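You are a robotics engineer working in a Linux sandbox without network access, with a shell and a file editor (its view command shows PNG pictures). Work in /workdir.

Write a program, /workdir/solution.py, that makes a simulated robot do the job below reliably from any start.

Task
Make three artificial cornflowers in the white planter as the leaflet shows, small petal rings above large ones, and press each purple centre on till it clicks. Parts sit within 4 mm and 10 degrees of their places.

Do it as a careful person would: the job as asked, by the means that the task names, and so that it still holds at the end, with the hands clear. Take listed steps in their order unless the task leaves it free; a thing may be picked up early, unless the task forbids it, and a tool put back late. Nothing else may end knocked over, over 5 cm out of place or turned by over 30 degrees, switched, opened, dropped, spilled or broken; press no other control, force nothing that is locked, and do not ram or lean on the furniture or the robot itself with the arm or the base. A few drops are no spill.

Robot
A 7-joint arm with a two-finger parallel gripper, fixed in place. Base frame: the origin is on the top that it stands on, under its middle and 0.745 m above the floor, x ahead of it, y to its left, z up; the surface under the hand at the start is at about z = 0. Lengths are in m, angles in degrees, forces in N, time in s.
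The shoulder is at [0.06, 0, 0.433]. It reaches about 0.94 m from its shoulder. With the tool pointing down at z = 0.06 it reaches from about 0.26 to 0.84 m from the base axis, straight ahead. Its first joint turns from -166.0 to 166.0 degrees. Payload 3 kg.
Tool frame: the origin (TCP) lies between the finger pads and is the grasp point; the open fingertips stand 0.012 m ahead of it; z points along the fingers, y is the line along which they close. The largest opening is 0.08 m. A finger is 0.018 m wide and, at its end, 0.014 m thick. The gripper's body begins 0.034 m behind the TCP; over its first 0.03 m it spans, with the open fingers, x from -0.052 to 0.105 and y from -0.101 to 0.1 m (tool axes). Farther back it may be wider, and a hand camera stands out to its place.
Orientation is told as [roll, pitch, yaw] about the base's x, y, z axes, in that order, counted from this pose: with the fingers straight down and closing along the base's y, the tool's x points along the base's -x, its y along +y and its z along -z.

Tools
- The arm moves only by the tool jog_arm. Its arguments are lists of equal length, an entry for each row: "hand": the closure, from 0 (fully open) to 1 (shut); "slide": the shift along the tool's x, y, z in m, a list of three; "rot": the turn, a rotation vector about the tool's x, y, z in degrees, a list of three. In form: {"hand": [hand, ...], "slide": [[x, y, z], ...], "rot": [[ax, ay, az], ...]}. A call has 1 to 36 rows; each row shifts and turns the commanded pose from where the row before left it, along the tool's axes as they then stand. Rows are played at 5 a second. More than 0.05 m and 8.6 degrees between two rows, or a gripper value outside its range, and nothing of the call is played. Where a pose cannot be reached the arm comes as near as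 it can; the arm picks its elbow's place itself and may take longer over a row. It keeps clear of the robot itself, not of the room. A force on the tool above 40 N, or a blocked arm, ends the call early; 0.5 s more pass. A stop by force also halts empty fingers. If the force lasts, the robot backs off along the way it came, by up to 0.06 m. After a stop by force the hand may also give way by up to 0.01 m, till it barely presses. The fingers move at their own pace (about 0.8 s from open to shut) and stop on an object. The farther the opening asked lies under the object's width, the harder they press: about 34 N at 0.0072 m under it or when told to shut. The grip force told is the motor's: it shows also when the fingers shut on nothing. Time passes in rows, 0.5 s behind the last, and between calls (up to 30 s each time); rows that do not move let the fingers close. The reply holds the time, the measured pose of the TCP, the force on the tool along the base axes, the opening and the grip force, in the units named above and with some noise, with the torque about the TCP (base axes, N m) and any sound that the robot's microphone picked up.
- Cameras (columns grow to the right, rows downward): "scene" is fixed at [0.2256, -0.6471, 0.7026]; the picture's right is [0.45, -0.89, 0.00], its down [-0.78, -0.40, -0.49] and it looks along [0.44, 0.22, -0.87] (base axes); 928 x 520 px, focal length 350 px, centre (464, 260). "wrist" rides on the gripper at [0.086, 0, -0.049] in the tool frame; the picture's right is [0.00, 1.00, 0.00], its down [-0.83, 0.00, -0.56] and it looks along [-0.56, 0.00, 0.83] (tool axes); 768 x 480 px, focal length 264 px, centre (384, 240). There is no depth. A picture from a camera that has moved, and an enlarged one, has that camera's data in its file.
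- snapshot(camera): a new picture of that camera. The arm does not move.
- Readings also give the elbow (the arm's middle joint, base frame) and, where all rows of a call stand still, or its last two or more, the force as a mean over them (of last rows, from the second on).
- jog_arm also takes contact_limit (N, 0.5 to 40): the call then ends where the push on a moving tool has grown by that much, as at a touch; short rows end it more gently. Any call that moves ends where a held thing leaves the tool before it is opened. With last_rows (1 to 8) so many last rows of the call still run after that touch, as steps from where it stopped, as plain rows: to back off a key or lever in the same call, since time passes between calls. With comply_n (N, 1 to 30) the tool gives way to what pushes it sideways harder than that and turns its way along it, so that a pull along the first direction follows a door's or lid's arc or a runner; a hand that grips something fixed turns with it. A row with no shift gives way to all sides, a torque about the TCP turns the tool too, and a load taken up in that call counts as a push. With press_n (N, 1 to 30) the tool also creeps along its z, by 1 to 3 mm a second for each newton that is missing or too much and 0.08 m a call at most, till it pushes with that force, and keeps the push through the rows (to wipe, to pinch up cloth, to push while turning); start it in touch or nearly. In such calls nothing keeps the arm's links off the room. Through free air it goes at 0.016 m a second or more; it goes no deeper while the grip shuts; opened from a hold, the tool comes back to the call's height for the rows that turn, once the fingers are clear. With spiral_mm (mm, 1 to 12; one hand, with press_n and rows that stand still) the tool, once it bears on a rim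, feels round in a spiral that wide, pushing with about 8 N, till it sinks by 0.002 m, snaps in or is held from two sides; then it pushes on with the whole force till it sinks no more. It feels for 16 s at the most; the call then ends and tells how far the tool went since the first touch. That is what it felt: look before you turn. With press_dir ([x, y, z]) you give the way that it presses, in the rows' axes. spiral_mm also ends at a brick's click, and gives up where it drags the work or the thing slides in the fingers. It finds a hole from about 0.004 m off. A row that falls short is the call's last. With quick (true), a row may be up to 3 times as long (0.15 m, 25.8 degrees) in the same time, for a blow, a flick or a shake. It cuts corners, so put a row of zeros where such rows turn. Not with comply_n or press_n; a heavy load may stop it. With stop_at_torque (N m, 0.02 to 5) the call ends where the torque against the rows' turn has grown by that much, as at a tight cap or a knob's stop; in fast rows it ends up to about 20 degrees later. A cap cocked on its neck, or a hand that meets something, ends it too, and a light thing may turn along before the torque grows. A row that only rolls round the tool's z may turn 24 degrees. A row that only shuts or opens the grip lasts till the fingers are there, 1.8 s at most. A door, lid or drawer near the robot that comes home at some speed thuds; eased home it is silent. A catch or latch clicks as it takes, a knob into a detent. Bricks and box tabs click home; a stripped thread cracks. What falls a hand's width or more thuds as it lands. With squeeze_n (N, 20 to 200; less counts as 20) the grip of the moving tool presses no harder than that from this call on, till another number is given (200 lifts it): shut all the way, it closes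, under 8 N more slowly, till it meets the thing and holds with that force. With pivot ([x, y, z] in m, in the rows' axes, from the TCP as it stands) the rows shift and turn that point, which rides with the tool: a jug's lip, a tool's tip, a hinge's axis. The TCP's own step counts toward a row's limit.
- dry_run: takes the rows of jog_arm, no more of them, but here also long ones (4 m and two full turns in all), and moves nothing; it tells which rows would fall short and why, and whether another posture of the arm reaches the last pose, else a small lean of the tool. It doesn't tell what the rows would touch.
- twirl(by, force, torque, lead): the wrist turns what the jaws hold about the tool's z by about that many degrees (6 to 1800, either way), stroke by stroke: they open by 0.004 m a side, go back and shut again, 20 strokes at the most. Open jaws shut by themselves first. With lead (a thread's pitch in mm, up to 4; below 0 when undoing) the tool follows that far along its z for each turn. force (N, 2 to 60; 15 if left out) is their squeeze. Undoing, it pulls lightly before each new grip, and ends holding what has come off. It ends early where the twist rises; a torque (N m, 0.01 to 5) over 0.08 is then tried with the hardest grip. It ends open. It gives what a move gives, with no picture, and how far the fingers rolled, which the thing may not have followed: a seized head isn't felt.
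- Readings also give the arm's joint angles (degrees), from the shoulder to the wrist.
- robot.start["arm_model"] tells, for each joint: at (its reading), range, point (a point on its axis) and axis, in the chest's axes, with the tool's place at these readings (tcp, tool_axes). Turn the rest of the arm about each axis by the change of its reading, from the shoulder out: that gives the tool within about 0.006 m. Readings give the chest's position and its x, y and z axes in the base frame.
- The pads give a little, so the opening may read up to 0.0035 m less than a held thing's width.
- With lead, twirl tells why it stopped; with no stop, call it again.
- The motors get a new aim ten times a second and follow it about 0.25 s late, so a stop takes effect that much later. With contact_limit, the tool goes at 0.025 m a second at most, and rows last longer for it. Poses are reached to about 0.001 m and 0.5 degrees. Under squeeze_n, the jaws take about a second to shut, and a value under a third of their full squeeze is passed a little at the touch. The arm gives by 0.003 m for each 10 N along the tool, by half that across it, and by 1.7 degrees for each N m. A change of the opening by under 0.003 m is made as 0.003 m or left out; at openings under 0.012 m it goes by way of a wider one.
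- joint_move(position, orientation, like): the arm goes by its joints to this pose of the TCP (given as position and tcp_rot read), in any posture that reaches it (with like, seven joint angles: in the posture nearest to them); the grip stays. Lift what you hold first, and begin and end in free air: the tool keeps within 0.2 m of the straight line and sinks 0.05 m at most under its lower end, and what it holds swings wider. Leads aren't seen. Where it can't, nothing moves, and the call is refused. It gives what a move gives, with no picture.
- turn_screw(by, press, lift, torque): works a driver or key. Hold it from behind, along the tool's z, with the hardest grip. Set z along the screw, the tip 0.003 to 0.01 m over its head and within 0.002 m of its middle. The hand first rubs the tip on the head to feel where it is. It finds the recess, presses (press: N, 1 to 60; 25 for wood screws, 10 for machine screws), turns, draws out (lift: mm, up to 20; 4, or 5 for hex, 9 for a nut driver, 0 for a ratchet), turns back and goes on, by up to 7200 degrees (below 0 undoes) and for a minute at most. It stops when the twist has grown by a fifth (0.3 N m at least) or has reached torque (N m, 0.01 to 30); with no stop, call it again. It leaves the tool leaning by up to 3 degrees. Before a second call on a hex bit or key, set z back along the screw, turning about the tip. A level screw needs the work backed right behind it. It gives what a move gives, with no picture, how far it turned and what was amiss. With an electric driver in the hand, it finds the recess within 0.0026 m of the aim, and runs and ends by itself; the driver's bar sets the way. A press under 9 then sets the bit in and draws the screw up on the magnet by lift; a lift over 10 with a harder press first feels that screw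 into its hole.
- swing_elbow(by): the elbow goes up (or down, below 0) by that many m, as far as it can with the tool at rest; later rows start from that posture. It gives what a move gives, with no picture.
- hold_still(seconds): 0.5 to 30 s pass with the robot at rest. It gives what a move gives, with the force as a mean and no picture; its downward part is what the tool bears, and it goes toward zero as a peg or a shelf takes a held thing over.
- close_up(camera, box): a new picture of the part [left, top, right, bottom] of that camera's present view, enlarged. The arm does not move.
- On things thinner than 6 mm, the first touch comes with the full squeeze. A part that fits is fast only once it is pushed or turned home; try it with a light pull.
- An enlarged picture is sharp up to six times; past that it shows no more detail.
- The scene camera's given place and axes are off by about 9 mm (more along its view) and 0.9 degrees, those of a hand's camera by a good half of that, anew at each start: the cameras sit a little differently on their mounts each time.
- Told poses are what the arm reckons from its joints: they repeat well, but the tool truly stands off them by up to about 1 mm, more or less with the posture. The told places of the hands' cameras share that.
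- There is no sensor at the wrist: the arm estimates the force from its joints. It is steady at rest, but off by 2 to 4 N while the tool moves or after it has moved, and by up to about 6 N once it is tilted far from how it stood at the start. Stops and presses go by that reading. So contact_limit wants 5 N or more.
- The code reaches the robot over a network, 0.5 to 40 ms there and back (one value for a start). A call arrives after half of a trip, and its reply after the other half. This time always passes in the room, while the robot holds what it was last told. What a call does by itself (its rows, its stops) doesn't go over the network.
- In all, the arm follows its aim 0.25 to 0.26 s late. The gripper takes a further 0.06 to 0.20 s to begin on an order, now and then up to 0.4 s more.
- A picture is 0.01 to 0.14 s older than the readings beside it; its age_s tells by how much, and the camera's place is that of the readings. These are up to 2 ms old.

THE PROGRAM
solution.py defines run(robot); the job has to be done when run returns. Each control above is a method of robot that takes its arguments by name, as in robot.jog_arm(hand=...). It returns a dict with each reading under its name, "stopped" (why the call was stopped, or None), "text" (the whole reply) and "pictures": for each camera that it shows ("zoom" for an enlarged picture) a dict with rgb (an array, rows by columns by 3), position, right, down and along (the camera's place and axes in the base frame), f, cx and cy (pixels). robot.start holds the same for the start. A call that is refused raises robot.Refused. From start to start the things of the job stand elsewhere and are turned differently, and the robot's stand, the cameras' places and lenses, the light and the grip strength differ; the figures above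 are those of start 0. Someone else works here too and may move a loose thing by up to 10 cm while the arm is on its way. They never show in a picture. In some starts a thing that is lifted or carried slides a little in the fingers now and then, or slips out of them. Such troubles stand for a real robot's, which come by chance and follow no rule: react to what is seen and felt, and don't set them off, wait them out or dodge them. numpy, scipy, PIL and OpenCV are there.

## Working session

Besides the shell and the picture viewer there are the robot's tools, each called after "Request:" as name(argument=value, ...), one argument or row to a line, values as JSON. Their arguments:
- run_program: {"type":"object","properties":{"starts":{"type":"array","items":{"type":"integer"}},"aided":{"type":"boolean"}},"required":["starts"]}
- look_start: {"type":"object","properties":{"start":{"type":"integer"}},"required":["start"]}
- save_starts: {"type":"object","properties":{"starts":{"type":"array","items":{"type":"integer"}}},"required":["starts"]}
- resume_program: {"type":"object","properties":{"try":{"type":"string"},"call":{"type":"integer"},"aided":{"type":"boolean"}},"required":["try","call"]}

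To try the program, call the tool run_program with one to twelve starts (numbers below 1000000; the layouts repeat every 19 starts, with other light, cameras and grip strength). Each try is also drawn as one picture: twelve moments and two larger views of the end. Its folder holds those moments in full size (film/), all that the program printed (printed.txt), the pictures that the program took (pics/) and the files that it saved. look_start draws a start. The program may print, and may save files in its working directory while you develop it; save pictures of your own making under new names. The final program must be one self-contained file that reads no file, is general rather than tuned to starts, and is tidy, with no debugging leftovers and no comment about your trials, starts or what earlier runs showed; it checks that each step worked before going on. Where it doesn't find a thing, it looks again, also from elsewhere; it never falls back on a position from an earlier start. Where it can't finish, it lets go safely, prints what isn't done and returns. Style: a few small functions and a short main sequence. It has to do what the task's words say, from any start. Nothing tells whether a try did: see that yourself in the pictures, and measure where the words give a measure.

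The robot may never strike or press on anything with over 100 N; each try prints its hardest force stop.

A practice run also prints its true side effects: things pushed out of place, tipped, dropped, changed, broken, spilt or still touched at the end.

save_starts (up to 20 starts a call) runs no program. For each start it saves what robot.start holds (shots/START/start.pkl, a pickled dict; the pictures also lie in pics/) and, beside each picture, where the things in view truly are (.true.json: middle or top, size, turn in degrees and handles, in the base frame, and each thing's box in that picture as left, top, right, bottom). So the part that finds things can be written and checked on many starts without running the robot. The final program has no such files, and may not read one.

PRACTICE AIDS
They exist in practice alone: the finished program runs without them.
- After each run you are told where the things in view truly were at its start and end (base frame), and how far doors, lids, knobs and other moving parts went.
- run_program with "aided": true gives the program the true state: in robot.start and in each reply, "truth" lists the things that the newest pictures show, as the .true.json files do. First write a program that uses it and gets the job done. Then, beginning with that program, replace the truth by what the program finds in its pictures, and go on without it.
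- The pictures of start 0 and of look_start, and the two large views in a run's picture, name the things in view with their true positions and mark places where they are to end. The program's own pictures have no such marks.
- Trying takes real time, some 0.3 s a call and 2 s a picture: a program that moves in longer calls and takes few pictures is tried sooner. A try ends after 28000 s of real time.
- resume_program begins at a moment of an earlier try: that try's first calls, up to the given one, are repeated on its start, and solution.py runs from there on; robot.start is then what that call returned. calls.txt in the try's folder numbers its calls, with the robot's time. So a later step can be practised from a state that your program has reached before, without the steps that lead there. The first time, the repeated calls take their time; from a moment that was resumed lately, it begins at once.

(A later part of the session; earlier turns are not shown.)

```bash
cd /workdir && sed -n 1,300p p4.py
```

```text
# ---------------------------------------------------------------- planning

class Bench:
    """What is known of the table: the sockets, each flower's parts so far, the loose parts, what the fingers met."""

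    def __init__(self):
        self.sockets, self.stacks, self.parts, self.bumps = None, ([], [], []), [], []

    def yaw(self):
        return heading(self.sockets[2] - self.sockets[0])

    def remove(self, part):
        self.parts = [other for other in self.parts if other is not part]

    def missing(self):
        """The shapes that are neither mounted nor known to lie anywhere."""
        known = [part.shape for part in self.known()]
        return [shape for shape in SHAPES for _ in range([s for _, s in STEPS].count(shape) - known.count(shape))]

    def seat(self, k, place, shape):
        """Where the shape belongs as the part with that number in flower k."""
        stack, height = self.stacks[k], 0
        if place == 1:
            height = stack[0].seat * MM
        elif place > 1:
            height = height_of(stack[0]) - CUP_DEPTH + sum(s.seat for s in stack[2:place]) * MM
        return upright(self.sockets[k] + (height - SOCKET_DEPTH) * UP, self.yaw() + LEAF_TURNS[k] * bool(shape.blade))

    def flower(self, k):
        return [Part(shape, self.seat(k, place, shape)) for place, shape in enumerate(self.stacks[k])]

    def post(self, k):
        """What the next part of flower k goes on, as a shape with its origin at the top, where it should be."""
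        parts = self.flower(k)
        if not parts:
            return Part(SOCKET, upright(self.sockets[k]))
        carrier, last = parts[0 if len(parts) < 3 else 2], parts[-1]
        top = upright(along(carrier.pose, height_of(carrier.shape)))
        if len(parts) < 3:
            return Part(STEM_TIP, top)
        drop = (top.p[2] - last.pose.p[2]) / MM
        pieces = [(colour, [(z - drop, r) for z, r in profile]) for colour, profile in last.shape.pieces]
        if len(parts) > 3:
            hub, pin = last.shape.seat - drop, [(z - height_of(CUP) / MM, r) for z, r in PIN]
            pieces[0] = ('green', [(hub - 4, 6.17), (hub, 6.17), (hub, pin[0][1])] + pin)
        return Part(Shape('pin', pieces), top)

    def known(self, skip=None):
        """All parts but the loose one or the flower to skip."""
        return [p for p in self.parts if p is not skip] + [p for k in range(3) if k is not skip for p in self.flower(k)]

    def rim(self):
        sides = grid(np.arange(-.14, .141, .01), [-.04, .04], [.004])
        ends = grid([-.14, .14], np.arange(-.03, .031, .01), [.004])
        return self.sockets[1] + np.vstack([sides, ends]) @ rotation([0, 0, self.yaw()]).T

    def obstacles(self, skip=None):
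        walls = [self.rim() * [1, 1, share] for share in (.2, .4, .6, .8, 1)]
        return np.vstack([FIXTURES] + walls + self.bumps + [surface(*part) for part in self.known(skip)])

    def level(self):
        """A height that clears all parts."""
        return max([.1] + [along(pose, height_of(shape))[2] for shape, pose in self.known()]) + .035


def holding(hold, pitch, ahead):
    """A part's pose in the tool frame when it is gripped with that pitch."""
    axes = rotation(hold.turn) @ tool_axes([0, pitch, 0])
    return inverse(Pose(np.array([hold.out, 0, hold.height]) * MM - ahead * axes[:, 2], axes))


def opening_for(shape, tight=False):
    return min(shape.hold.width + (30 if shape.hold.width > 20 else 18) - 8 * tight, 80) * MM


def best_spin(arm, pose, held, spins, opening, obstacles, sweep, ground=0):
    """(cost, pose spun about its axis) for which the hand has most room at the poses of its sweep and reaches them."""
    options, near = [(np.inf, None)], obstacles[np.linalg.norm(obstacles - pose.p, axis=1) < .36]
    for spin in spins:
        tools = sweep(compose(spun(pose, spin), inverse(held)))
        if lowest(tools[0], hand_boxes(opening)) <= ground:
            continue
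        room = min(clearance(tool, opening, near) for tool in tools)
        joints = [arm.clear_of(tool, obstacles) for tool in tools[:2]] if room > .002 else [None]
        if all(q is not None for q in joints):
            strain = abs(joints[0][6] + 45) / 300 + abs(joints[0][4]) / 60 + max(50 - joints[0][3], 0) ** 2 / 60
            options.append((max(.018 - room, 0) / .005 + strain, spun(pose, spin)))
    return min(options, key=lambda option: option[0])


def spins_of(shape):
    return range(0, 360, 180 if shape.blade else 15)


def plan_hold(arm, bench, k, shape, pose, held):
    """(cost, spun pose) for holding the shape at that pose on flower k, coming from above and leaving backward."""
    return best_spin(arm, pose, held, spins_of(shape), opening_for(shape), bench.obstacles(k),
                     lambda tool: [tool, shifted(tool, .07 * UP), backed(tool, .03)])


def tool_on_flower(arm, bench, k, point, held):
    """The tool's pose for working on the centre of flower k, with the held pose at the point."""
    pose = plan_hold(arm, bench, k, CENTRE, upright(point), held)[1]
    if pose is None:
        raise Trouble('there is no room for the hand')
    return compose(pose, inverse(held))


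def plan_mount(arm, bench, k, shape, held):
    last = Pose(bench.post(k).pose.p - shape.depth * MM * UP, bench.seat(k, len(bench.stacks[k]), shape).R)
    return plan_hold(arm, bench, k, shape, last, held)


def grips(part):
    """(cost, shape with its hold, pose in the hand) for the ways to grip a part as it stands or lies."""
    shape, hold, lean = part.shape, part.shape.hold, tilt(part.pose.R)
    ways = [(abs(more) / 4, hold, hold.pitch + more) for more in (0, 8, -8, 16, 24, 28, 32, 36, 40)]
    if lean > 8 and shape.blade:
        blades = [Hold(22, 3, 5.5, 0, 24, (side, 39, 180)) for side in (-90, 90)]
        ways += [(4 + abs(pitch) / 8, blade, pitch) for blade in blades for pitch in range(-45, 46, 15)]
    elif lean > 8:
        heights = range(shape.seat + 20, hold.height + 18, 10) if is_stem(shape) else [hold.height]
        ways = [(abs(less) / 10 + abs(lean - less) / 20 + abs(height - hold.height) / 25 + (side < 0),
                 hold._replace(height=height), side * (lean - less))
                for less, height, side in grid(range(-40, 51, 10), heights, (1, -1))]
    for cost, hold, pitch in sorted(ways):
        for ahead in np.linspace(hold.ahead, 9.7, 1 if on_board(part.pose) else 7):
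            yield cost + (ahead - hold.ahead) / 3, shape._replace(hold=hold), holding(hold, pitch, ahead * MM)


def plan_fetch(arm, bench, k, part):
    """The shape with its hold, its spun pose and its pose in the hand, for which taking and mounting both go well."""
    def sweep(tool):
        return [tool] + [shifted(backed(tool, HOVER), side * STEREO * tool.R[:, 1]) for side in (-1, 1)]
    obstacles, best, fallen = bench.obstacles(part), (np.inf, None, None, None), not on_board(part.pose)
    ground = surface(*part)[:, 2].min() + .0003 if fallen else .001
    for cost, shape, held in grips(part):
        if cost < best[0]:
            opening = opening_for(shape, fallen)
            more, pose = best_spin(arm, part.pose, held, spins_of(shape), opening, obstacles, sweep, ground)
            if cost + more < best[0] and arm.reaches_over(backed(compose(pose, inverse(held)), HOVER), bench.level()):
                more += plan_mount(arm, bench, k, shape, held)[0]
                best = min(best, (cost + more, shape, pose, held), key=lambda option: option[0])
    return best[1:]


def cheapest(arm, bench, options, obstacles):
    """Of options (cost, tool poses, ...), the cheapest whose poses the arm reaches, without its cost."""
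    for _, tools, *rest in sorted(options, key=lambda option: option[0]):
        clear = all(arm.clear_of(tool, obstacles) is not None for tool in tools)
        if clear and arm.reaches_over(tools[0], bench.level()):
            return tools, *rest
    raise Trouble('there is no room for the hand')


def grabs(part):
    """(cost, tool pose) for the ways to get the fingers round a part: a stem anywhere, an upturned ring by its hub."""
    (shape, pose), length = part, height_of(part.shape)
    upturned = shape.hold.width > 20 and tilt(pose.R) > 135
    heights = [0] if upturned else np.arange(.008, length - .005, .01) if is_stem(shape) else [.4 * length]
    pitches = (-45, 45) if upturned else (0,) if is_stem(shape) else range(-45, 61, 15)
    ground = pose.p[2] - .0032 if upturned else surface(*part)[:, 2].min() + .0008
    for height, yaw, pitch in grid(heights, heading(pose.R[:, 2]) + np.arange(0, 360, 15), pitches):
        tool = backed(Pose(along(pose, height), tool_axes([0, pitch, yaw])), .009)
        bottom = max(ground, along(pose, height)[2] - .012)
        tool = shifted(tool, (bottom - lowest(tool, hand_boxes(0)[:1])) * UP)
        yield abs(pitch) / 30 + abs(height / length - .4), tool


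def plan_grab(arm, bench, part):
    """Tool poses, before and at the grip, and an opening for taking a part anyhow."""
    points, obstacles, options = surface(*part), bench.obstacles(part), []
    for cost, tool in grabs(part):
        local = (points - tool.p) @ tool.R
        across = np.r_[0, local[(np.abs(local[:, 0]) < .012) & (local[:, 2] < .014), 1]]
        tool, opening = shifted(tool, (across.min() + across.max()) / 2 * tool.R[:, 1]), np.ptp(across) + .01
        room = min(clearance(backed(tool, back), opening, obstacles) for back in (0, .03, HOVER))
        if opening < (.045 if is_stem(part.shape) else .08) and room > .001:
            options.append((cost + max(.012 - room, 0) / .004 + opening / .01, [backed(tool, HOVER), tool], opening))
    return cheapest(arm, bench, options, obstacles)


def plan_set_down(arm, bench):
    """A tool pose that rests the held part on the free table before the planter, its top up or away from it."""
    obstacles, options = bench.obstacles(), []
    tree = cKDTree(obstacles)
    for x, y, yaw, pitch in grid([.38, .43, .48], [-.54, -.5, -.46, -.42], range(0, 360, 30), range(-45, 46, 15)):
        tool = Pose(np.array([x, y, 0]), tool_axes([0, pitch, yaw]))
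        tool = shifted(tool, -arm.underside(tool) * UP)
        pose = compose(tool, arm.held)
        points = surface(arm.part, pose)
        room, drop = tree.query(points)[0].min(), points[:, 2].min() + .3 * points[:, 2].mean()
        if room > .008 and points[:, 1].min() > TABLE[0, 1] + .025 and clearance(tool, .08, obstacles) > .015:
            cost = drop / .004 + max(tilt(pose.R) - 95, 0) / 4 + 5 * pose.R[1, 2] - min(room, .1) / .02
            options.append((cost, [tool, shifted(tool, bench.level() * UP)]))
    return cheapest(arm, bench, options, obstacles)[0][0]


def plan_push(arm, bench, k, now, goal):
    """Tool poses from above to the end of a push on a blade that turns flower k's leaves from now to the goal."""
    others = [surface(*part) for part in bench.flower(k) if part.shape is not LEAF]
    obstacles, blades, options = np.vstack([bench.obstacles(k)] + others), surface(LEAF, goal), []
    for side, swing, pitch in grid((-1, 1), range(-110, 111, 10), range(40, 91, 10)):
        push = side * np.sign(now.R[:, 1] @ goal.R[:, 0]) * goal.R[:, 1]
        blade = goal.p + goal.R @ [side * .029, 0, .023]
        end = backed(Pose(blade - .04 * push, tool_axes([0, pitch, heading(-push) + swing])), .012)
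        for _ in range(12):
            end = shifted(end, min(clearance(end, 0, blades), .01) * push)
        start = shifted(end, -.025 * push)
        way = [shifted(backed(start, .05), rise * UP) for rise in (.2, .13, .06, 0)] + [start, end]
        room = min(clearance(tool, 0, obstacles) for tool in way)
        if room > .002:
            options.append((max(.012 - room, 0) / .003 + abs(swing) / 20 + pitch / 30, way))
    return cheapest(arm, bench, options, obstacles)[0]


def low_way(arm, bench, goal):
    """Poses that bring the held part to the goal, turning as the joints would and rising no sooner than needed."""
    start, obstacles, way = arm.pose, bench.obstacles(), []
    points, tree, end = surface(arm.part, arm.held), cKDTree(obstacles), arm.joints_for(goal)
    if end is None:
        raise Trouble('a pose is out of reach')

    def clear(tool):
        near = min(clearance(tool, arm.reading['width'], obstacles), tree.query(tool.p + points @ tool.R.T)[0].min())
        return near > .02 and arm.underside(tool) > .035
    for share, joints in zip(np.linspace(0, 1, 16), np.linspace(arm.reading['joint angles'], end, 16)):
        tool = Pose(start.p + share * (goal.p - start.p), arm.forward(joints).R)
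        tool = shifted(tool, (bench.level() - arm.underside(tool)) * UP)
        while tool.p[2] > start.p[2] and clear(shifted(tool, -.01 * UP)):
            tool = shifted(tool, -.01 * UP)
        way.append(tool)
    heights = np.maximum.accumulate([max(tool.p[2], start.p[2]) for tool in way])[1:]
    way = [start] + [Pose(np.r_[tool.p[:2], z], tool.R) for tool, z in zip(way, heights)] + [goal]
    return [pose for a, b in zip(way, way[1:]) for pose in between(a, b, .016)]


# ---------------------------------------------------------------- the job

def approach(arm, goal):
    if not arm.creep(goal, .02, 10):
        raise Trouble('the hand met something on its way')


def close_on(arm, bench, tool, part):
    """Brings the open fingers to the pose, for a fallen stem on till they touch, shuts them and gives their width."""
    tool = backed(tool, -.0025 if is_stem(part.shape) and not on_board(part.pose) else 0)
    approach(arm, backed(tool, .03))
    arm.settle(backed(tool, .03))
    if arm.creep(backed(tool, .004)) and arm.creep(tool, .001):
        arm.settle(tool)
    else:
        arm.go(backed(arm.pose, .0006))
    if np.linalg.norm(arm.pose.p - tool.p) > .006:
        side = arm.reading['width'] / 2 + .01
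        tips = arm.pose.p + grid([-.015, 0, .015], [-side, side], [.009]) @ arm.pose.R.T
        bench.bumps += [tips] if tilt(part.pose.R) > 8 else []
        raise Trouble('the fingers met something')
    arm.grip(0)
    return arm.reading['width']


def lift(arm, bench, part, shape, held, way):
    bench.remove(part)
    arm.part, arm.held, arm.misses, bench.bumps = shape, held, 0, []
    if not arm.creep(shifted(arm.pose, .03 * way), .004, 10):
        raise Trouble(f'the {shape.name} does not come off')


def let_go(arm, opening):
    arm.part = None
    arm.grip(opening)
    arm.wait()
    arm.creep(backed(arm.pose, .025), .005, 12)


def set_down(arm, bench):
    tool = plan_set_down(arm, bench)
    arm.travel(tool, bench.level())
    approach(arm, shifted(tool, .02 * UP))
    arm.creep(shifted(tool, .001 * UP))
    let_go(arm, min(np.ptp(surface(arm.part, arm.held)[:, 1]) + .02, .08))


def in_line(held):
    """Where a stem that lay askew between the fingers is once they have shut."""
    x, y, _ = held.R[:, 2]
    turn = rotation([0, 0, -np.degrees(np.arctan(y / x))])
    return Pose(turn @ held.p * [1, 0, 1], turn @ held.R)


def move_clear(arm, bench, part):
    """Lays a part that cannot be mounted from where it lies on the free table."""
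    (hover, tool), opening = plan_grab(arm, bench, part)
    arm.grip(opening)
    arm.travel(hover, bench.level())
    approach(arm, hover)
    width = close_on(arm, bench, tool, part)
```

```bash
cd /workdir && sed -n 300,560p p4.py; cat t48.py; cat dev.py dev2.py dev3.py
```

```text
    width = close_on(arm, bench, tool, part)
    shape = part.shape._replace(hold=part.shape.hold._replace(width=max(width / MM, 1.5)))
    held = compose(inverse(arm.pose), part.pose)
    lift(arm, bench, part, shape, in_line(held) if is_stem(part.shape) else held, -tool.R[:, 2])
    arm.go(hover, .01)
    set_down(arm, bench)


def choose(arm, bench, k, shape):
    """A part of that shape and the plan for taking it: a fallen one first, else the one nearest to the planter."""
    parts = [part for part in bench.parts if part.shape is shape]
    parts.sort(key=lambda part: on_board(part.pose) + np.linalg.norm(part.pose.p - bench.sockets[1]))
    if not parts:
        raise Trouble(f'no {shape.name} is to be seen')
    for part in parts:
        gripped, pose, held = plan_fetch(arm, bench, k, part)
        if gripped:
            return part, gripped, pose, held
    move_clear(arm, bench, parts[0])
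    raise Trouble(f'the {shape.name} lay awkwardly and had to be moved')


def fetch(arm, bench, k, shape, doubtful=True):
    """Takes a part of that shape; one that does not clearly stand on its board is first looked at from all round."""
    part, gripped, guess, held = choose(arm, bench, k, shape)
    hover, width, standing = backed(compose(guess, inverse(held)), HOVER), gripped.hold.width * MM, on_board(guess)
    arm.grip(opening_for(gripped, not standing))
    arm.travel(hover, bench.level())
    approach(arm, hover)
    room = ([10, 10, 2], turn_reach(shape)) if standing else ([5] * 3, [4, 4, 4 if shape.blade else .5])
    found = arm.measure(shape, guess, *room)
    if doubtful and standing and found.score < .53:
        bench.remove(part)
        part = lying_part(arm, bench, shape, [Blob(shape.pieces[-1][0], surface(*part))])
        if part:
            bench.parts.append(part)
            return fetch(arm, bench, k, shape, False)
    if found.score < .37 or not part:
        raise Trouble(f'the {shape.name} is not where it was')
    if abs(close_on(arm, bench, compose(found.pose, inverse(held)), part) - width) > np.clip(.12 * width, .0025, .0045):
        raise Trouble(f'the {shape.name} is not gripped well')
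    x, _, z = compose(inverse(arm.pose), found.pose).p
    lift(arm, bench, part, gripped, Pose(np.array([x, held.p[1], z]), held.R), found.pose.R[:, 2] if standing else UP)


def marks_of(shape):
    """Weighted shapes that tell where a part is: of a stem, its collar and both ends, with no rod beyond them."""
    if not is_stem(shape):
        return [(1, shape)]
    profile, length = shape.pieces[0][1], height_of(shape) / MM
    marks = [(.25, profile[:3] + [(6, 2.6)]), (.5, profile[3:7]), (.25, [(length - 6, 2.6)] + profile[-3:]),
             (-.17, [(-7, 2.6), (-1, 2.6)]), (-.17, [(length + 1, 2.6), (length + 7, 2.6)])]
    return [(weight, Shape('mark', [('green', mark)])) for weight, mark in marks]


def moved_in_hand(shape, tool, held, view, free):
    """The pose that the view shows best if the part has slid in the fingers and, if it hangs free, swung."""
    if is_stem(shape):
        slides, swings = grid([0], [0], np.arange(-36, 25, .5)), np.arange(-14, 14.1, .4)
    else:
        slides, swings = grid(np.arange(-6, 7, 1.5), [0], np.arange(-15, 13, 1.5)), np.arange(-40, 41, 4)
    found = []
    for swing in swings if free else [0]:
        pose = compose(Pose(tool.p, tool.R @ rotation([0, swing, 0])), held)
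        shifts = slides * MM @ pose.R.T
        score = sum(weight * sum(match(mark, pose, [view], shifts, .8 * MM)) for weight, mark in marks_of(shape))
        score -= .1 * abs(swing) / swings.max() + 2 * np.linalg.norm(shifts, axis=1)
        found.append((score.max(), shifted(pose, shifts[score.argmax()])))
    return max(found, key=lambda f: f[0])[1]


def check_hold(arm, free=True):
    """Measures where the part sits in the fingers now."""
    arm.wait()
    shape, guess = arm.part, compose(arm.pose, arm.held)
    view = arm.look(surface(shape, guess), .018)
    turn = [5, 8, .5] if shape.hold.width > 20 else [8, 8, 8] if shape.hold.out else [2, 4, .5]
    guesses = guess, moved_in_hand(shape, arm.pose, arm.held, view, free)
    stayed, moved = (fit(shape, pose, [view], [1.6, 1.2, 1.6], turn) for pose in guesses)
    found = moved if is_stem(shape) or moved.score > stayed.score + .07 else stayed
    if found.score > .3:
        arm.held = compose(inverse(arm.pose), found.pose)


def mount(arm, bench, k):
    """Threads the held part onto its post, or into its socket, stands the flower straight, and lets go."""
    shape, post, last = arm.part, bench.post(k), plan_mount(arm, bench, k, arm.part, arm.held)[1]
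    if last is None or arm.misses >= (2 if is_stem(shape) else len(NUDGES)):
        set_down(arm, bench)
        raise Trouble(f'the {shape.name} has to be gripped anew')

    def tool_at(foot):
        return compose(Pose(foot, last.R), inverse(arm.held))
    lookout = arm.above(looking_down(tool_at(post.pose.p + .035 * UP)), bench.level())
    lookout = arm.above(facing(lookout, post.pose.p), bench.level())
    arm.follow(low_way(arm, bench, lookout))
    arm.travel(lookout, bench.level())
    check_hold(arm)
    found = arm.measure(*post, [12, 12, 3], [.1] * 3 if post.shape is SOCKET else [3, 3, .5])
    if found.score < .4 or np.linalg.norm(found.pose.p - post.pose.p) > .011:
        raise Trouble('the flower is not where it was')
    tip = found.pose.p + last.R @ NUDGES[arm.misses]
    arm.travel(tool_at(tip), bench.level())
    approach(arm, tool_at(tip + .012 * UP))
    check_hold(arm)
    arm.creep(tool_at(tip + .003 * UP))
    arm.settle(tool_at(tip + .003 * UP), arm.held.p)
    arm.creep(tool_at(tip - shape.depth * MM * UP), .0015, 6)
    check_hold(arm, free=False)
    foot = compose(arm.pose, arm.held).p
    if not .55 * shape.depth * MM < tip[2] - foot[2] < (SOCKET_DEPTH + .002 if post.shape is SOCKET else 1):
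        arm.misses += 1
        raise Trouble(f'the {shape.name} did not go on')
    if post.shape is not SOCKET:
        arm.creep(shifted(arm.pose, (post.pose.p - foot) * [1, 1, 0] + .0003 * UP), .0015)
    let_go(arm, opening_for(shape) - .006)


def seated(arm, bench, k, shape, place):
    """Looks from above whether the shape sits in that place of flower k; gives its pose or None."""
    seat = bench.seat(k, place, shape)
    if not place:
        shape, seat = STEM_TIP, upright(along(seat, height_of(shape)))
    level = max(bench.level(), seat.p[2] + height_of(shape) + .03)
    near = np.linalg.norm(arm.pose.p[:2] - seat.p[:2]) < .03 and tilt(arm.pose.R) > 140
    stand = Pose(seat.p, arm.pose.R if near else tool_axes([0, 0, bench.yaw() + 90]))
    arm.travel(facing(arm.above(stand, level), seat.p), level)
    found = arm.measure(shape, seat, [9, 9, 6], [4, 4, 90 if shape.blade else .5])
    if found.score > .39 + 8 * np.linalg.norm(found.pose.p - seat.p) and abs(found.pose.p[2] - seat.p[2]) < .0035:
        return found.pose


def press(arm, bench, k, centre):
    """Presses the centre with the shut fingertips, harder each time, till it clicks."""
    top = along(centre, height_of(CENTRE))
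    tool = tool_on_flower(arm, bench, k, top, Pose(np.array([0, 0, .012]), tool_axes([0, 0, 0])))
    arm.grip(0)
    arm.travel(tool, max(bench.level(), top[2] + .03))
    approach(arm, shifted(tool, .005 * UP))
    arm.clicked = False
    for limit in (10, 15, 20, 26, 32):
        arm.settle(shifted(tool, .002 * UP))
        arm.creep(shifted(tool, -.014 * UP), .001, limit)
        arm.go(shifted(arm.pose, (tool.p[2] + .002 - arm.pose.p[2]) * UP), .002)
        if arm.clicked:
            return
    raise Trouble('the centre does not click')


def add_part(arm, bench, attempt, k, shape):
    """One step of the leaflet; after a trouble it goes on from wherever the part has got to."""
    place = len(bench.stacks[k])
    pose = attempt and not arm.part and seated(arm, bench, k, shape, place)
    if not pose and not arm.part:
        if attempt:
            survey(arm, bench)
        fetch(arm, bench, k, shape)
    if not pose:
        mount(arm, bench, k)
        pose = seated(arm, bench, k, shape, place)
    if not pose:
        raise Trouble(f'the {shape.name} is not in its place')
    if shape is CENTRE:
        press(arm, bench, k, pose)
    bench.stacks[k].append(shape)


def turn_leaves(arm, bench, attempt):
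    """Checks which way all leaves point, and pushes back a pair that has been turned."""
    seats, turns = [bench.seat(k, 1, LEAF) for k in range(3)], np.arange(-90, 90, 1.5)
    views = close_views(arm, bench, np.vstack([surface(LEAF, seat) for seat in seats]), .02)
    for k, seat in enumerate(seats):
        shifts = grid(*[(-.0015, 0, .0015)] * 2, [0])
        error = turns[np.argmax([sum(match(LEAF, spun(seat, turn), views, shifts, 1.6 * MM)).max() for turn in turns])]
        if abs(error) > 5:
            push = np.clip(error + 3 * np.sign(error), -28, 28)
            *way, end = plan_push(arm, bench, k, spun(seat, error), spun(seat, error - push))
            arm.grip(0)
            arm.travel(way[0], bench.level())
            for goal in way:
                approach(arm, goal)
            arm.settle(way[-1])
            arm.creep(end, .002, 10)
            for goal in way[::-1]:
                arm.creep(goal, .01, 10)
            raise Trouble('a pair of leaves had been turned')


def straighten(arm, bench, attempt, k):
    """Checks that flower k stands upright, and if not draws it there by its centre, for stem and cup have play."""
    pose = seated(arm, bench, k, CENTRE, len(bench.stacks[k]) - 1)
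    if not pose:
        raise Trouble('a centre is not in its place')
    if np.linalg.norm(along(pose, .008)[:2] - bench.sockets[k][:2]) > .0018 + .0002 * attempt:
        held = holding(CENTRE.hold, 0, CENTRE.hold.ahead * MM)
        tool = tool_on_flower(arm, bench, k, along(pose, .013) - .013 * UP, held)
        arm.grip(opening_for(CENTRE) - .006)
        arm.travel(tool, bench.level())
        close_on(arm, bench, tool, Part(CENTRE, pose))
        arm.creep(Pose(np.r_[bench.sockets[k][:2], tool.p[2]], tool.R), .001)
        let_go(arm, opening_for(CENTRE) - .006)
        raise Trouble('a flower was leaning')


def look_round(arm, bench, attempt):
    if not attempt:
        locate_planter(arm, bench)
    survey(arm, bench)


def leave(arm, bench, attempt):
    if arm.part:
        set_down(arm, bench)
    arm.travel(STATIONS[0], max(bench.level(), SURVEY_LEVEL))


def withdraw(arm):
    """Takes the hand up out of whatever it was doing."""
    if not arm.part:
        arm.grip(min(arm.reading['width'] + .02, .08))
    arm.creep(shifted(arm.pose, .05 * UP), .005, 12)


def persist(arm, bench, task, step, *args):
    """Does a step till it goes through without trouble, looking for the planter anew before each repeat."""
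    for attempt in range(ATTEMPTS):
        try:
            if attempt:
                withdraw(arm)
                locate_planter(arm, bench)
            step(arm, bench, attempt, *args)
            return True
        except (Trouble, arm.robot.Refused) as trouble:
            print(f'{task}: {trouble}.')
    print(f'Not done: {task}.')
    return False


def assemble(arm, bench, steps):
    """Does steps of the leaflet and then checks the leaves; tells whether all parts went on."""
    if all(persist(arm, bench, f'Adding the {shape.name} to flower {k + 1}', add_part, k, shape) for k, shape in steps):
        persist(arm, bench, 'Checking the leaves', turn_leaves)
        return True


def report(bench):
    for k, stack in enumerate(bench.stacks):
        lacking = [shape.name for flower, shape in STEPS if flower == k][len(stack):]
        print(f'Flower {k + 1} still lacks: {", ".join(lacking)}.' if lacking else f'Flower {k + 1} is complete.')


def run(robot):
    arm, bench = Arm(robot), Bench()
    found = persist(arm, bench, 'Finding the parts', look_round)
    if found and assemble(arm, bench, STALKS) and assemble(arm, bench, HEADS):
        for k in range(3):
            persist(arm, bench, f'Checking flower {k + 1}', straighten, k)
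    persist(arm, bench, 'Clearing the hand', leave)
    report(bench)
# hold check, old against new, on saved pictures
from ov import *
import sys,time
class A:
    def wait(s): pass
    def look(s,*a): return s.v
import sol
for r in sys.argv[1:]:
    F=[d for d in fits(r) if len(d['n'])==1 and d['shape'].hold is not None]; seq=0; out=[]; last=0; t0=time.time()
    for a,b in zip(F[::2],F[1::2]):
        n=a['n'][0]; free=n!=last+1; last=n
        c,v=L(r,n); arm=A(); arm.v=v; arm.pose=Pose(np.array(c['p']),tool_axes(c['e'])); arm.part=a['shape']._replace(hold=Hold(*a['shape'].hold)); arm.held=compose(inverse(arm.pose),a['guess'])
        old=b if b['score']>a['score']+.05 else a; sc=[]; f0=sol.fit
        def f1(*x): y=f0(*x); sc.append(round(float(y.score),2)); return y
        sol.fit=f1; check_hold(arm,free); sol.fit=f0
        new=compose(arm.pose,arm.held); d=old['pose'].R.T@(new.p-old['pose'].p)*1000; ang=np.degrees(np.arccos(min(1,new.R[:,2]@old['pose'].R[:,2])))
        if np.linalg.norm(d)>1.2 or ang>3: out.append(f"{arm.part.name[:7]}#{n}{'' if free else 'i'} {d.round(1).tolist()} {ang:.0f}deg {old['score']:.2f}>{sc}")
    print(r[4:],len(F)//2,f'{time.time()-t0:.0f}s','; '.join(out),flush=True)


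import pickle as _pk
_CAP = [3200]; _n = [0]; _tag = ['']; _truth = [None]
def _brief(r):
    extra = [l for l in r['text'].split('\n') if l.split(':')[0] not in ('time_s', 'position', 'tcp_rot', 'force', 'torque', 'width', 'grip_force', 'joint angles', 'elbow', 'chest position', 'chest axes', "joints allow a turn about the tool's z of", 'mean force', 'stops so far')]
    return f"t={r['time_s']} p={r['position']} r={r['tcp_rot']} j={[round(x) for x in r['joint angles']]} w={r['width']} {[e.replace('the force on the tool changed by as much as was asked', 'F').split('; the comm')[0][:130] for e in extra] or ''}"
_note = Arm.note
def _note2(s, r):
    b = _brief(r)
    if r['time_s'] > _CAP[0]: raise RuntimeError('time cap')
    if b[-1] == ']': print('   !', b)
    return _note(s, r)
Arm.note = _note2
class _Robot:
    def __init__(s, r): s._r = r
    def __getattr__(s, k):
        f = getattr(s._r, k)
        if k not in ('close_up', 'snapshot'): return f
        def g(**kw):
            r = f(**kw); _truth[0] = r.get('truth'); return r
        return g
_init = Arm.__init__
def _init2(s, robot): _init(s, _Robot(robot)); _arm[0] = s
_arm = [None]; Arm.__init__ = _init2
_vinit = View.__init__
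def _vinit2(s, c, mount):
    _vinit(s, c, mount); _n[0] += 1; s.n = _n[0]; a = _arm[0]
    d = {k: x for k, x in c.items() if k != 'rgb'}
    _pk.dump(d | dict(png=cv2.imencode('.png', c['rgb'])[1], mount=mount, p=a.pose.p, e=a.reading['tcp_rot'], w=a.reading['width'], t=a.reading['time_s'], truth=_truth[0]), open(f'{s.n:03d}.pkl', 'wb'))
View.__init__ = _vinit2
_fit = fit
def fit(shape, guess, views, reach, turn):
    f = _fit(shape, guess, views, reach, turn)
    _pk.dump(dict(shape=tuple(shape._replace(hold=shape.hold and tuple(shape.hold))), guess=tuple(guess), n=[v.n for v in views], reach=reach, turn=turn, pose=tuple(f.pose), score=f.score), open('fits.pk', 'ab'))
    if (shape is not SOCKET or len(views) > 1) and not (len(views) == 1 and max(reach) == 1.6):
        print(f"  fit {shape.name} {[v.n for v in views]} at {f.pose.p.round(4)} d={(guess.R.T @ (f.pose.p - guess.p) * 1000).round(1)} tilt={tilt(f.pose.R):.1f} s={f.score:.2f} c={f.colour:.2f}")
    return f
import time as _time
def _wrap(name, after=None):
    f = globals()[name]
    def g(*a):
        t = _time.process_time()
        if name == 'add_part' and not a[2]: print(f"== {a[3]} {a[4].name} t={_arm[0].reading['time_s']}"); _step[0] += 1
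        r = f(*a)
        if after: after(r, a, _time.process_time() - t)
        return r
    globals()[name] = g
_step = [-1]
def _true(name):
    key = {'short stem': 'short', 'long stem': 'long', 'centre': 'centre', 'cup': 'cup'}.get(name, name.replace(' ring', ''))
    return [(t['centre'], t['tilt']) for t in _truth[0] or [] if key in t['name']]
def _lf(r, a, t):
    _pk.dump(dict(shape=a[0].name, blob=tuple(a[1]), n=[v.n for v in a[2]]), open('lying.pk', 'ab'))
    print(f'  lying {t:.0f}s {a[0].name} {len(a[1].points)} {[v.n for v in a[2]]} mid={along(r.pose, height_of(a[0]) / 2).round(4)} tilt={tilt(r.pose.R):.0f} s={r.score:.2f} true', _true(a[0].name))
_lying_fit = lying_fit
def lying_fit(*a):
    global fit
    keep, fit = fit, _fit
    try: return _lying_fit(*a)
    finally: fit = keep
_wrap('lying_fit', _lf)
_wrap('add_part')
_wrap('survey', lambda r, a, t: print(f'  survey {t:.0f}s', len(a[1].parts), 'missing', [s.name for s in a[1].missing()], [(p.shape.name, p.pose.p.round(3).tolist()) for p in a[1].parts if not on_board(p.pose)]))
_wrap('locate_planter', lambda r, a, t: print('  planter', a[1].sockets.round(4).tolist(), a[0].mount.round(4)))
_wrap('fetch', lambda r, a, t: print(f'  got {t:.0f}s', _brief(a[0].reading)))
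_wrap('mount', lambda r, a, t: print(f'  put {t:.0f}s', _brief(a[0].reading)))
_wrap('straighten', lambda r, a, t: print(f'  straight', a[3]))
_wrap('set_down', lambda r, a, t: print('  set down', _brief(a[0].reading)))
_wrap('plan_grab', lambda r, a, t: print('  grab', r[0][1].p.round(3), r[0][1].R[:, 2].round(2), round(r[1], 3)))
_wrap('plan_push', lambda r, a, t: print('  push', a[2], round(heading(a[3].R[:, 0]) - a[1].yaw()), '->', round(heading(a[4].R[:, 0]) - a[1].yaw()), r[-1].p.round(3), r[-1].R[:, 2].round(2)))
_run = run
def run(robot):
    try: _run(robot)
    finally:
        import resource
        _arm[0].zoom([150, 40, 618, 332]); print('mem', resource.getrusage(0).ru_maxrss // 1000); print(' ' * 1500)
import random as _rd
_low_way = low_way; _done = set(); _follow = Arm.follow; _drop = [False]
def low_way(arm, bench, goal):
    way = _low_way(arm, bench, goal)
    seed = int(abs(arm.robot.start['pictures']['wrist']['rgb'].sum()))
    group = DROPS[seed % len(DROPS)]
    if _step[0] in group and _step[0] not in _done:
        _done.add(_step[0]); r = _rd.Random(seed + _step[0])
        arm.follow(way[:max(1, int(len(way) * r.uniform(0, DROP_SHARE)))])
        print('  DEV drop at', _brief(arm.reading)); arm.part = None; arm.grip(min(arm.reading['width'] + .025, .08))
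        raise Trouble('dev drop')
    return way
ATTEMPTS = 5
def _run(robot):
    arm, bench = Arm(robot), Bench()
    persist(arm, bench, 'Finding the parts', look_round); dead = set()
    for k, shape in STEPS[:LAST]:
        if k in dead: _step[0] += 1; continue
        if not persist(arm, bench, f'Adding the {shape.name} to flower {k + 1}', add_part, k, shape):
            dead.add(k); persist(arm, bench, 'Clearing', leave)
    if not dead and LAST > 16:
        persist(arm, bench, 'Checking the leaves', turn_leaves)
        for k in range(3): persist(arm, bench, f'Checking flower {k + 1}', straighten, k)
    persist(arm, bench, 'Clearing the hand', leave)
```

```bash
cd /workdir && diff bak/p4.py p4.py; diff bak/p3.py p3.py; cat t47.py; cat ov.py; ls runs | tail -40
```

```text
124c124
<         heights = range(shape.seat + 20, hold.height + 18, 10) if shape in STEMS else [hold.height]
---
>         heights = range(shape.seat + 20, hold.height + 18, 10) if is_stem(shape) else [hold.height]
162,163c162,163
<     heights = [0] if upturned else np.arange(.008, length - .005, .01) if shape in STEMS else [.4 * length]
<     pitches = (-45, 45) if upturned else (0,) if shape in STEMS else range(-45, 61, 15)
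---
>     heights = [0] if upturned else np.arange(.008, length - .005, .01) if is_stem(shape) else [.4 * length]
>     pitches = (-45, 45) if upturned else (0,) if is_stem(shape) else range(-45, 61, 15)
180c180
<         if opening < (.045 if part.shape in STEMS else .08) and room > .001:
---
>         if opening < (.045 if is_stem(part.shape) else .08) and room > .001:
249c249
<     tool = backed(tool, -.0025 if part.shape in STEMS and not on_board(part.pose) else 0)
---
>     tool = backed(tool, -.0025 if is_stem(part.shape) and not on_board(part.pose) else 0)
267c267
<     arm.part, arm.held, bench.bumps = shape, held, []
---
>     arm.part, arm.held, arm.misses, bench.bumps = shape, held, 0, []
303c303
<     lift(arm, bench, part, shape, in_line(held) if part.shape in STEMS else held, -tool.R[:, 2])
---
>     lift(arm, bench, part, shape, in_line(held) if is_stem(part.shape) else held, -tool.R[:, 2])
345,349c345,352
< def play_of(hold):
<     """How far (mm) a part may slide and (degrees) turn in the fingers when held by its petals, a blade or a shaft."""
<     if hold.width > 20:
<         return [4, 2, 9], [5, 8, .5]
<     return ([5] * 3, [8] * 3) if hold.out else ([1.4, 1, 21], [2, 4, .5])
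---
> def marks_of(shape):
>     """Weighted shapes that tell where a part is: of a stem, its collar and both ends, with no rod beyond them."""
>     if not is_stem(shape):
>         return [(1, shape)]
>     profile, length = shape.pieces[0][1], height_of(shape) / MM
>     marks = [(.25, profile[:3] + [(6, 2.6)]), (.5, profile[3:7]), (.25, [(length - 6, 2.6)] + profile[-3:]),
>              (-.17, [(-7, 2.6), (-1, 2.6)]), (-.17, [(length + 1, 2.6), (length + 7, 2.6)])]
>     return [(weight, Shape('mark', [('green', mark)])) for weight, mark in marks]
352,353c355,372
< def check_hold(arm):
<     """Measures where the part sits in the fingers now, for it may have slid."""
---
> def moved_in_hand(shape, tool, held, view, free):
>     """The pose that the view shows best if the part has slid in the fingers and, if it hangs free, swung."""
>     if is_stem(shape):
>         slides, swings = grid([0], [0], np.arange(-36, 25, .5)), np.arange(-14, 14.1, .4)
>     else:
>         slides, swings = grid(np.arange(-6, 7, 1.5), [0], np.arange(-15, 13, 1.5)), np.arange(-40, 41, 4)
>     found = []
>     for swing in swings if free else [0]:
>         pose = compose(Pose(tool.p, tool.R @ rotation([0, swing, 0])), held)
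>         shifts = slides * MM @ pose.R.T
>         score = sum(weight * sum(match(mark, pose, [view], shifts, .8 * MM)) for weight, mark in marks_of(shape))
>         score -= .1 * abs(swing) / swings.max() + 2 * np.linalg.norm(shifts, axis=1)
>         found.append((score.max(), shifted(pose, shifts[score.argmax()])))
>     return max(found, key=lambda f: f[0])[1]
> 
> 
> def check_hold(arm, free=True):
>     """Measures where the part sits in the fingers now."""
355,358c374,379
<     guess, (reach, turn) = compose(arm.pose, arm.held), play_of(arm.part.hold)
<     view = arm.look(surface(arm.part, guess), .018)
<     stayed, slid = (fit(arm.part, guess, [view], r, turn) for r in (np.minimum(reach, 1.6), reach))
<     found = slid if slid.score > stayed.score + .05 else stayed
---
>     shape, guess = arm.part, compose(arm.pose, arm.held)
>     view = arm.look(surface(shape, guess), .018)
>     turn = [5, 8, .5] if shape.hold.width > 20 else [8, 8, 8] if shape.hold.out else [2, 4, .5]
>     guesses = guess, moved_in_hand(shape, arm.pose, arm.held, view, free)
>     stayed, moved = (fit(shape, pose, [view], [1.6, 1.2, 1.6], turn) for pose in guesses)
>     found = moved if is_stem(shape) or moved.score > stayed.score + .07 else stayed
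363c384
< def mount(arm, bench, k, nudge):
---
> def mount(arm, bench, k):
366c387
<     if last is None:
---
>     if last is None or arm.misses >= (2 if is_stem(shape) else len(NUDGES)):
380c401
<     tip = found.pose.p + last.R @ nudge
---
>     tip = found.pose.p + last.R @ NUDGES[arm.misses]
387c408
<     check_hold(arm)
---
>     check_hold(arm, free=False)
389a411
>         arm.misses += 1
436c458
<         mount(arm, bench, k, NUDGES[attempt])
---
>         mount(arm, bench, k)
453c475,476
<             *way, end = plan_push(arm, bench, k, spun(seat, error), spun(seat, error - np.clip(error, -25, 25)))
---
>             push = np.clip(error + 3 * np.sign(error), -28, 28)
>             *way, end = plan_push(arm, bench, k, spun(seat, error), spun(seat, error - push))
502c525
<     for attempt in range(len(NUDGES)):
---
>     for attempt in range(ATTEMPTS):
140c140
<     return [4, 4, .5] if shape in STEMS else [1.5, 1.5, 8 if shape.blade else .5]
---
>     return [4, 4, .5] if is_stem(shape) else [1.5, 1.5, 8 if shape.blade else .5]
212a213,215
>     level = upright(along(max(tries, key=lambda t: t[0])[1], half) - half * UP)
>     for lean, way in np.radians(grid([45, 90, 135, 180], range(0, 360, 15))):
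>         tries.append(scored(level, lean * np.array([np.cos(way), np.sin(way), 0])))
237a241,245
> def overlaps(part, others):
>     middle = surface(*part).mean(0)
>     return any(other.shape is part.shape and np.linalg.norm(surface(*other).mean(0) - middle) < .008 for other in others)
> 
> 
245c253
<         if found and found.score > .37:
---
>         if found and found.score > .37 and not overlaps(Part(shape, found.pose), bench.parts):
from ov import *
import sys,time,sol
S={s.name:s for s in SHAPES}
def all_lying(name):
    for f in sorted(glob.glob('runs/*/lying.pk')):
        with open(f,'rb') as g:
            while True:
                try: d=pickle.load(g)
                except EOFError: break
                if d['shape']==name: yield f.split('/')[1],d
if __name__=='__main__':
    print([(r[1:],d['n'][0]) for r,d in all_lying('centre')])
    r='025_start75'; V=[L(r,n)[1] for n in range(194,200)]; out=[]
    for yaw in range(0,360,15):
        R=rotation([0,90,yaw]); f=fit(CENTRE,Pose(np.array([.738,-.408,.015])-.0085*R[:,2],R),V,[3,3,3],[10,10,.5])
        out.append((round(f.score,2),round(f.colour,2),yaw,round(tilt(f.pose.R)),round(heading(f.pose.R[:,2])),along(f.pose,.0085).round(4),f.pose))
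    out.sort(key=lambda o:-o[0]); [print(o[:-1]) for o in out[:8]]
    mont('v/a.png',[draw(v,CENTRE,out[0][-1],200,k=.8) for v in V]+[draw(v,CENTRE,[o for o in out if abs((o[4]-out[0][4])%360-180)<40][0][-1],200,k=.8) for v in V],6)
from sol import *
import glob,pickle
from mont import mont
def L(run,n,mount=None):
    c=pickle.load(open(f'runs/{run}/{n:03d}.pkl','rb')); c['rgb']=cv2.imdecode(c['png'],1); return c,View(c,c['mount'] if mount is None else mount)
def fits(run):
    out=[]
    with open(f'runs/{run}/fits.pk','rb') as f:
        while True:
            try: d=pickle.load(f)
            except EOFError: return out
            d['shape']=Shape(*d['shape']); d['guess']=Pose(*d['guess']); d['pose']=Pose(*d['pose']); out.append(d)
def draw(v,shape,pose,size=380,gam=.6,k=.58):
    O=list(outline(shape,pose,v.eye)); U=v.pixels(np.vstack([o[1] for o in O])); m=(U.max(0)+U.min(0))/2; h=(U.max(0)-U.min(0)).max()*k; s=size/2/h
    im=cv2.warpAffine(v.rgb,np.array([[-s,0,size/2+s*m[0]],[0,-s,size/2+s*m[1]]]),(size,size),flags=cv2.INTER_CUBIC)
    im=(255*np.clip(im/255,0,1)**gam).astype('u1')[...,::-1].copy()
    for col,P,N,outer in O:
        for u,o in zip(v.pixels(P),outer): cv2.circle(im,tuple(int(x*16) for x in size/2-s*(u-m)),14,(0,0,255) if o else (255,255,0),-1,cv2.LINE_AA,4)
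    return im
if __name__=='__main__':
    import sys
    run=sys.argv[1]; ims=[]; F=fits(run)
    for n in map(int,sys.argv[2:]):
        for d in F:
            if n in d['n']:
                im=draw(L(run,n)[1],d['shape'],d['pose'],320,k=.7); cv2.putText(im,f"{n} {d['score']:.2f}",(3,15),0,.5,(255,255,255)); ims.append(im)
    mont('v/a.png',ims,min(4,len(ims)))
017_start27
017_start31
017_start34
018_start25
019_start25
020_start30
021_start44
021_start45
021_start46
021_start47
021_start48
021_start49
022_start50
022_start51
022_start52
022_start53
023_start43
024_start55
024_start56
024_start57
024_start58
024_start59
024_start60
024_start61
024_start62
024_start63
024_start64
024_start65
025_start66
025_start67
025_start68
025_start69
025_start70
025_start71
025_start72
025_start74
025_start75
025_start76
025_start77
025_start78
```

```bash
cd /workdir && grep -l "slipped" runs/*/printed.txt | while read f; do echo "$f: $(grep -h 'slipped' $f | tr '\n' '|' | cut -c1-260)"; done; echo; grep -c "DEV drop" runs/*/printed.txt | grep -v ":0"; cat pr.sh tr.sh
```

```text
runs/015_start25/printed.txt: Again: the centre slipped out of the fingers.|
runs/017_start25/printed.txt: Adding the cup to flower 3: the cup slipped out of the fingers.|Adding the centre to flower 3: the centre slipped out of the fingers.|
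runs/017_start31/printed.txt: Adding the cup to flower 3: the cup slipped out of the fingers.|
runs/017_start34/printed.txt: Adding the leaf pair to flower 3: the leaf pair slipped out of the fingers.|
runs/021_start45/printed.txt: Adding the small blue ring to flower 1: the small blue ring slipped out of the fingers.|
runs/021_start48/printed.txt: Adding the short stem to flower 3: the short stem slipped out of the fingers.|
runs/021_start49/printed.txt: Adding the short stem to flower 1: the short stem slipped out of the fingers.|Adding the short stem to flower 1: the short stem slipped out of the fingers.|Adding the short stem to flower 1: the short stem slipped out of the fingers.|Adding the short stem to f
runs/022_start50/printed.txt: Adding the long stem to flower 2: the long stem slipped out of the fingers.|
runs/022_start53/printed.txt: Adding the short stem to flower 3: the short stem slipped out of the fingers.|
runs/024_start56/printed.txt: Adding the short stem to flower 1: the short stem slipped out of the fingers.|
runs/024_start62/printed.txt: Adding the leaf pair to flower 3: the leaf pair slipped out of the fingers.|
runs/024_start63/printed.txt: Adding the cup to flower 2: the cup slipped out of the fingers.|
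runs/025_start67/printed.txt: Adding the cup to flower 2: the cup slipped out of the fingers.|Adding the small yellow ring to flower 2: the small yellow ring slipped out of the fingers.|
runs/025_start69/printed.txt: Adding the centre to flower 3: the centre slipped out of the fingers.|
runs/025_start70/printed.txt: Adding the centre to flower 3: the centre slipped out of the fingers.|
runs/025_start75/printed.txt: Adding the centre to flower 2: the centre slipped out of the fingers.|
runs/025_start76/printed.txt: Adding the cup to flower 3: the cup slipped out of the fingers.|Adding the cup to flower 3: the cup slipped out of the fingers.|

runs/016_start37/printed.txt:4
runs/016_start40/printed.txt:1
runs/016_start42/printed.txt:1
runs/021_start44/printed.txt:4
runs/021_start45/printed.txt:4
runs/021_start46/printed.txt:1
runs/021_start47/printed.txt:1
runs/021_start48/printed.txt:1
runs/021_start49/printed.txt:3
runs/022_start50/printed.txt:2
runs/022_start51/printed.txt:2
runs/022_start52/printed.txt:1
runs/022_start53/printed.txt:1
sed -e 's/ j=\[[^]]*\]//' -e 's/np.float64//g' -e 's/ at \[[^]]*\]//' -e "s/'stopped: //" -e 's/  */ /g' runs/$1/printed.txt | grep -v '^ *$' | cut -c1-${2:-150}
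bash pr.sh $1 ${2:-150} | grep -v -E "planter|^ fit|^ got|^ put|heard: snap|row [0-9]*: F'\]" | awk '/^==/{h=$0;next}{if(h){print h;h=""}print}' | sed -e 's/ true .*//' -e 's/Adding the .* to flower [0-9]: / X /' -e 's/ \[[0-9, ]*\] mid/ mid/'
```

```bash
cd /workdir && for r in 025_start69 025_start70 025_start75; do echo $r; grep -n -B4 -A3 "centre slipped" runs/$r/printed.txt | cut -c1-330; done; sed -n 855,880p runs/025_start69/calls.txt | cut -c1-200
```

```text
025_start69
153-== 2 centre t=1225.0
154-  fit centre [177, 178] at [ 0.7797 -0.4367  0.0089] d=[0.2 0.4 0.7] tilt=1.4 s=0.69 c=0.72
155-  got 2s t=1260.6 p=[0.7771, -0.4353, 0.0575] r=[-0.3, 29.5, 153.0] j=[-33, 82, 4, 52, 1, 17, -187] w=0.0134 
156-   ! t=1263.3 p=[0.7362, -0.4172, 0.0612] r=[-11.0, 17.2, 121.9] j=[-30, 71, -2, 68, 12, 21, -164] w=0.0 ['stopped in row 6: the held thing left the tool']
157:Adding the centre to flower 3: the centre slipped out of the fingers.
158-   ! t=1264.4 p=[0.7364, -0.4169, 0.0613] r=[-11.1, 17.2, 121.9] j=[-30, 71, -2, 68, 12, 21, -164] w=0.02 ['heard: thud, thud, thud']
159-  planter [[0.3393, -0.3811, 0.0548], [0.4247, -0.3468, 0.0548], [0.51, -0.3124, 0.0548]] [-0.001  -0.0032 -0.0022  0.0015 -0.0024  0.0026]
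160-  fit centre [181, 182] at [ 0.5109 -0.3193  0.1762] d=[-1.7 -6.7 -3.4] tilt=0.7 s=0.35 c=-0.00
025_start70
154-== 2 centre t=1229.3
155-  fit centre [177, 178] at [ 0.7794 -0.4234  0.009 ] d=[ 0.7 -0.4  1. ] tilt=0.7 s=0.67 c=0.71
156-  got 2s t=1264.1 p=[0.777, -0.4216, 0.0569] r=[0.0, 28.8, 143.1] j=[-30, 79, -1, 55, -9, 17, -166] w=0.0133 
157-   ! t=1267.8 p=[0.686, -0.3829, 0.0576] r=[-6.0, 8.1, 81.8] j=[-21, 64, -12, 80, 10, 29, -116] w=0.0 ['stopped in row 12: the held thing left the tool']
158:Adding the centre to flower 3: the centre slipped out of the fingers.
159-   ! t=1269.1 p=[0.686, -0.3831, 0.0577] r=[-6.0, 8.1, 81.8] j=[-21, 64, -12, 80, 10, 29, -116] w=0.02 ['heard: thud, thud']
160-  planter [[0.327, -0.325, 0.0546], [0.4186, -0.3167, 0.0546], [0.5103, -0.3083, 0.0546]] [-0.0009  0.0035 -0.0011  0.0098  0.0093 -0.0081]
161-  fit centre [181, 182] at [ 0.5103 -0.3078  0.179 ] d=[ 0.1  0.5 -0.4] tilt=0.3 s=0.30 c=0.00
025_start75
142-== 1 centre t=1146.5
143-  fit centre [168, 169] at [ 0.6865 -0.4518  0.008 ] d=[ 0.1 -1.1  0.1] tilt=0.5 s=0.59 c=0.46
144-  got 1s t=1179.4 p=[0.6862, -0.4517, 0.0565] r=[-0.6, -0.1, 2.6] j=[-35, 76, -2, 51, 1, 52, -39] w=0.0132 
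145-   ! t=1182.3 p=[0.6223, -0.4184, 0.0688] r=[-0.7, -0.3, 3.2] j=[-35, 58, -1, 85, 1, 37, -40] w=0.0 ['stopped in row 9: the held thing left the tool']
146:Adding the centre to flower 2: the centre slipped out of the fingers.
147-  planter [[0.3182, -0.3128, 0.0543], [0.4098, -0.3044, 0.0543], [0.5014, -0.296, 0.0543]] [-0.0036  0.003   0.01   -0.0036  0.0084  0.0032]
148-  fit centre [172, 173] at [ 0.4101 -0.3075  0.208 ] d=[ 0.1 -3.1 -6.2] tilt=0.7 s=0.32 c=0.00
149-  survey 8s 2 missing [] []
855 1247.9 s jog_arm
856 1248.8 s jog_arm
857 1249.8 s jog_arm
858 1252.1 s jog_arm
859 1253.6 s jog_arm
860 1254.5 s jog_arm
861 1255.4 s jog_arm
862 1256.3 s jog_arm
863 1258.5 s jog_arm
864 1260.6 s jog_arm
865 1263.3 s jog_arm
866 1264.4 s jog_arm
867 1267.1 s jog_arm
868 1268.9 s jog_arm
869 1271.1 s joint_move
870 1272.1 s hold_still
871 1272.1 s close_up
872 1272.8 s close_up
873 1274.4 s joint_move
874 1275.7 s jog_arm
875 1275.7 s close_up
876 1277.5 s jog_arm
877 1277.5 s close_up
878 1278.6 s jog_arm
879 1279.9 s joint_move
880 1280.9 s hold_still
```

```bash
cd /workdir && cat dev4.py; ls runs/025_start69 | grep -v pkl; grep -n -A12 "centre slipped" runs/015_start25/printed.txt | cut -c1-200;  grep -n -B3 -A12 "centre slipped" runs/017_start25/printed.txt | cut -c1-200
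```

```text
_plan_hold = plan_hold
def plan_hold(arm, bench, k, shape, pose, held):
    seed = int(abs(arm.robot.start['pictures']['wrist']['rgb'].sum()))
    if shape.blade: pose = spun(pose, [-16, 14, 0][(seed + k) % 3])
    return _plan_hold(arm, bench, k, shape, pose, held)
calls.txt
film
film.png
fits.pk
pics
printed.txt
solution.py
160:Again: the centre slipped out of the fingers.
161-   ! t=1126.2 p=[0.7181, -0.3969, 0.2729] r=[-0.4, 24.4, 107.4] j=[-20, 42, -12, 87, -16, 35, -123] w=0.0321 ['heard: thud']
162-  planter [[0.3304, -0.3391, 0.0535], [0.4175, -0.3089, 0.0535], [0.5048, -0.2786, 0.0535]] [-0.0005 -0.0034 -0.0011 -0.0043  0.0059 -0.0077]
163-  survey 7s [] [('yellow', 332, [0.872, -0.227, 0.092])]
164-  fit centre [193, 194] at [ 0.5058 -0.2814  0.1703] d=[-0. -3. -8.] tilt=0.8 s=0.33 c=-0.00
165-Not finished: no centre is to be seen.
166-                                                                                                                                                                                                    
164-== 2 centre t=1293.5
165-  fit centre [199, 200] at [ 0.7759 -0.4336  0.0091] d=[-0.  -0.9  1.4] tilt=0.9 s=0.67 c=0.72
166-   ! t=1325.5 p=[0.7733, -0.4321, 0.048] r=[-0.1, 29.1, 150.4] j=[-33, 82, 3, 52, -4, 16, -181] w=0.0 ['heard: thud', 'stopped in row 6: the held thing left the tool']
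167:Adding the centre to flower 3: the centre slipped out of the fingers.
168-   ! t=1326.8 p=[0.7733, -0.4321, 0.048] r=[-0.1, 29.1, 150.4] j=[-33, 82, 3, 52, -3, 16, -181] w=0.02 ['heard: thud, thud']
169-  planter [[0.3303, -0.3382, 0.0541], [0.4174, -0.3083, 0.0541], [0.5046, -0.2783, 0.0541]] [-0.001  -0.0035 -0.0005 -0.0052  0.0075 -0.004 ]
170-  fit centre [203, 204] at [ 0.5057 -0.281   0.1706] d=[ 0.1 -2.9 -8.3] tilt=0.7 s=0.33 c=-0.00
171-  survey 14s 0 missing ['centre'] []
172-Adding the centre to flower 3: no centre is to be seen.
173-  planter [[0.3303, -0.3382, 0.0541], [0.4174, -0.3083, 0.0541], [0.5046, -0.2783, 0.0541]] [-0.001  -0.0035 -0.0005 -0.0052  0.0075 -0.004 ]
174-  fit centre [225, 226] at [ 0.5082 -0.2838  0.1756] d=[ 1.6 -6.4 -3.2] tilt=0.5 s=0.32 c=-0.00
175-  survey 16s 0 missing ['centre'] []
176-Adding the centre to flower 3: no centre is to be seen.
177-  planter [[0.3303, -0.3382, 0.0541], [0.4174, -0.3083, 0.0541], [0.5046, -0.2783, 0.0541]] [-0.001  -0.0035 -0.0005 -0.0052  0.0075 -0.004 ]
178-  fit centre [247, 248] at [ 0.5056 -0.2806  0.1701] d=[ 0.2 -2.5 -8.8] tilt=0.7 s=0.33 c=-0.00
179-  survey 15s 0 missing ['centre'] []
```

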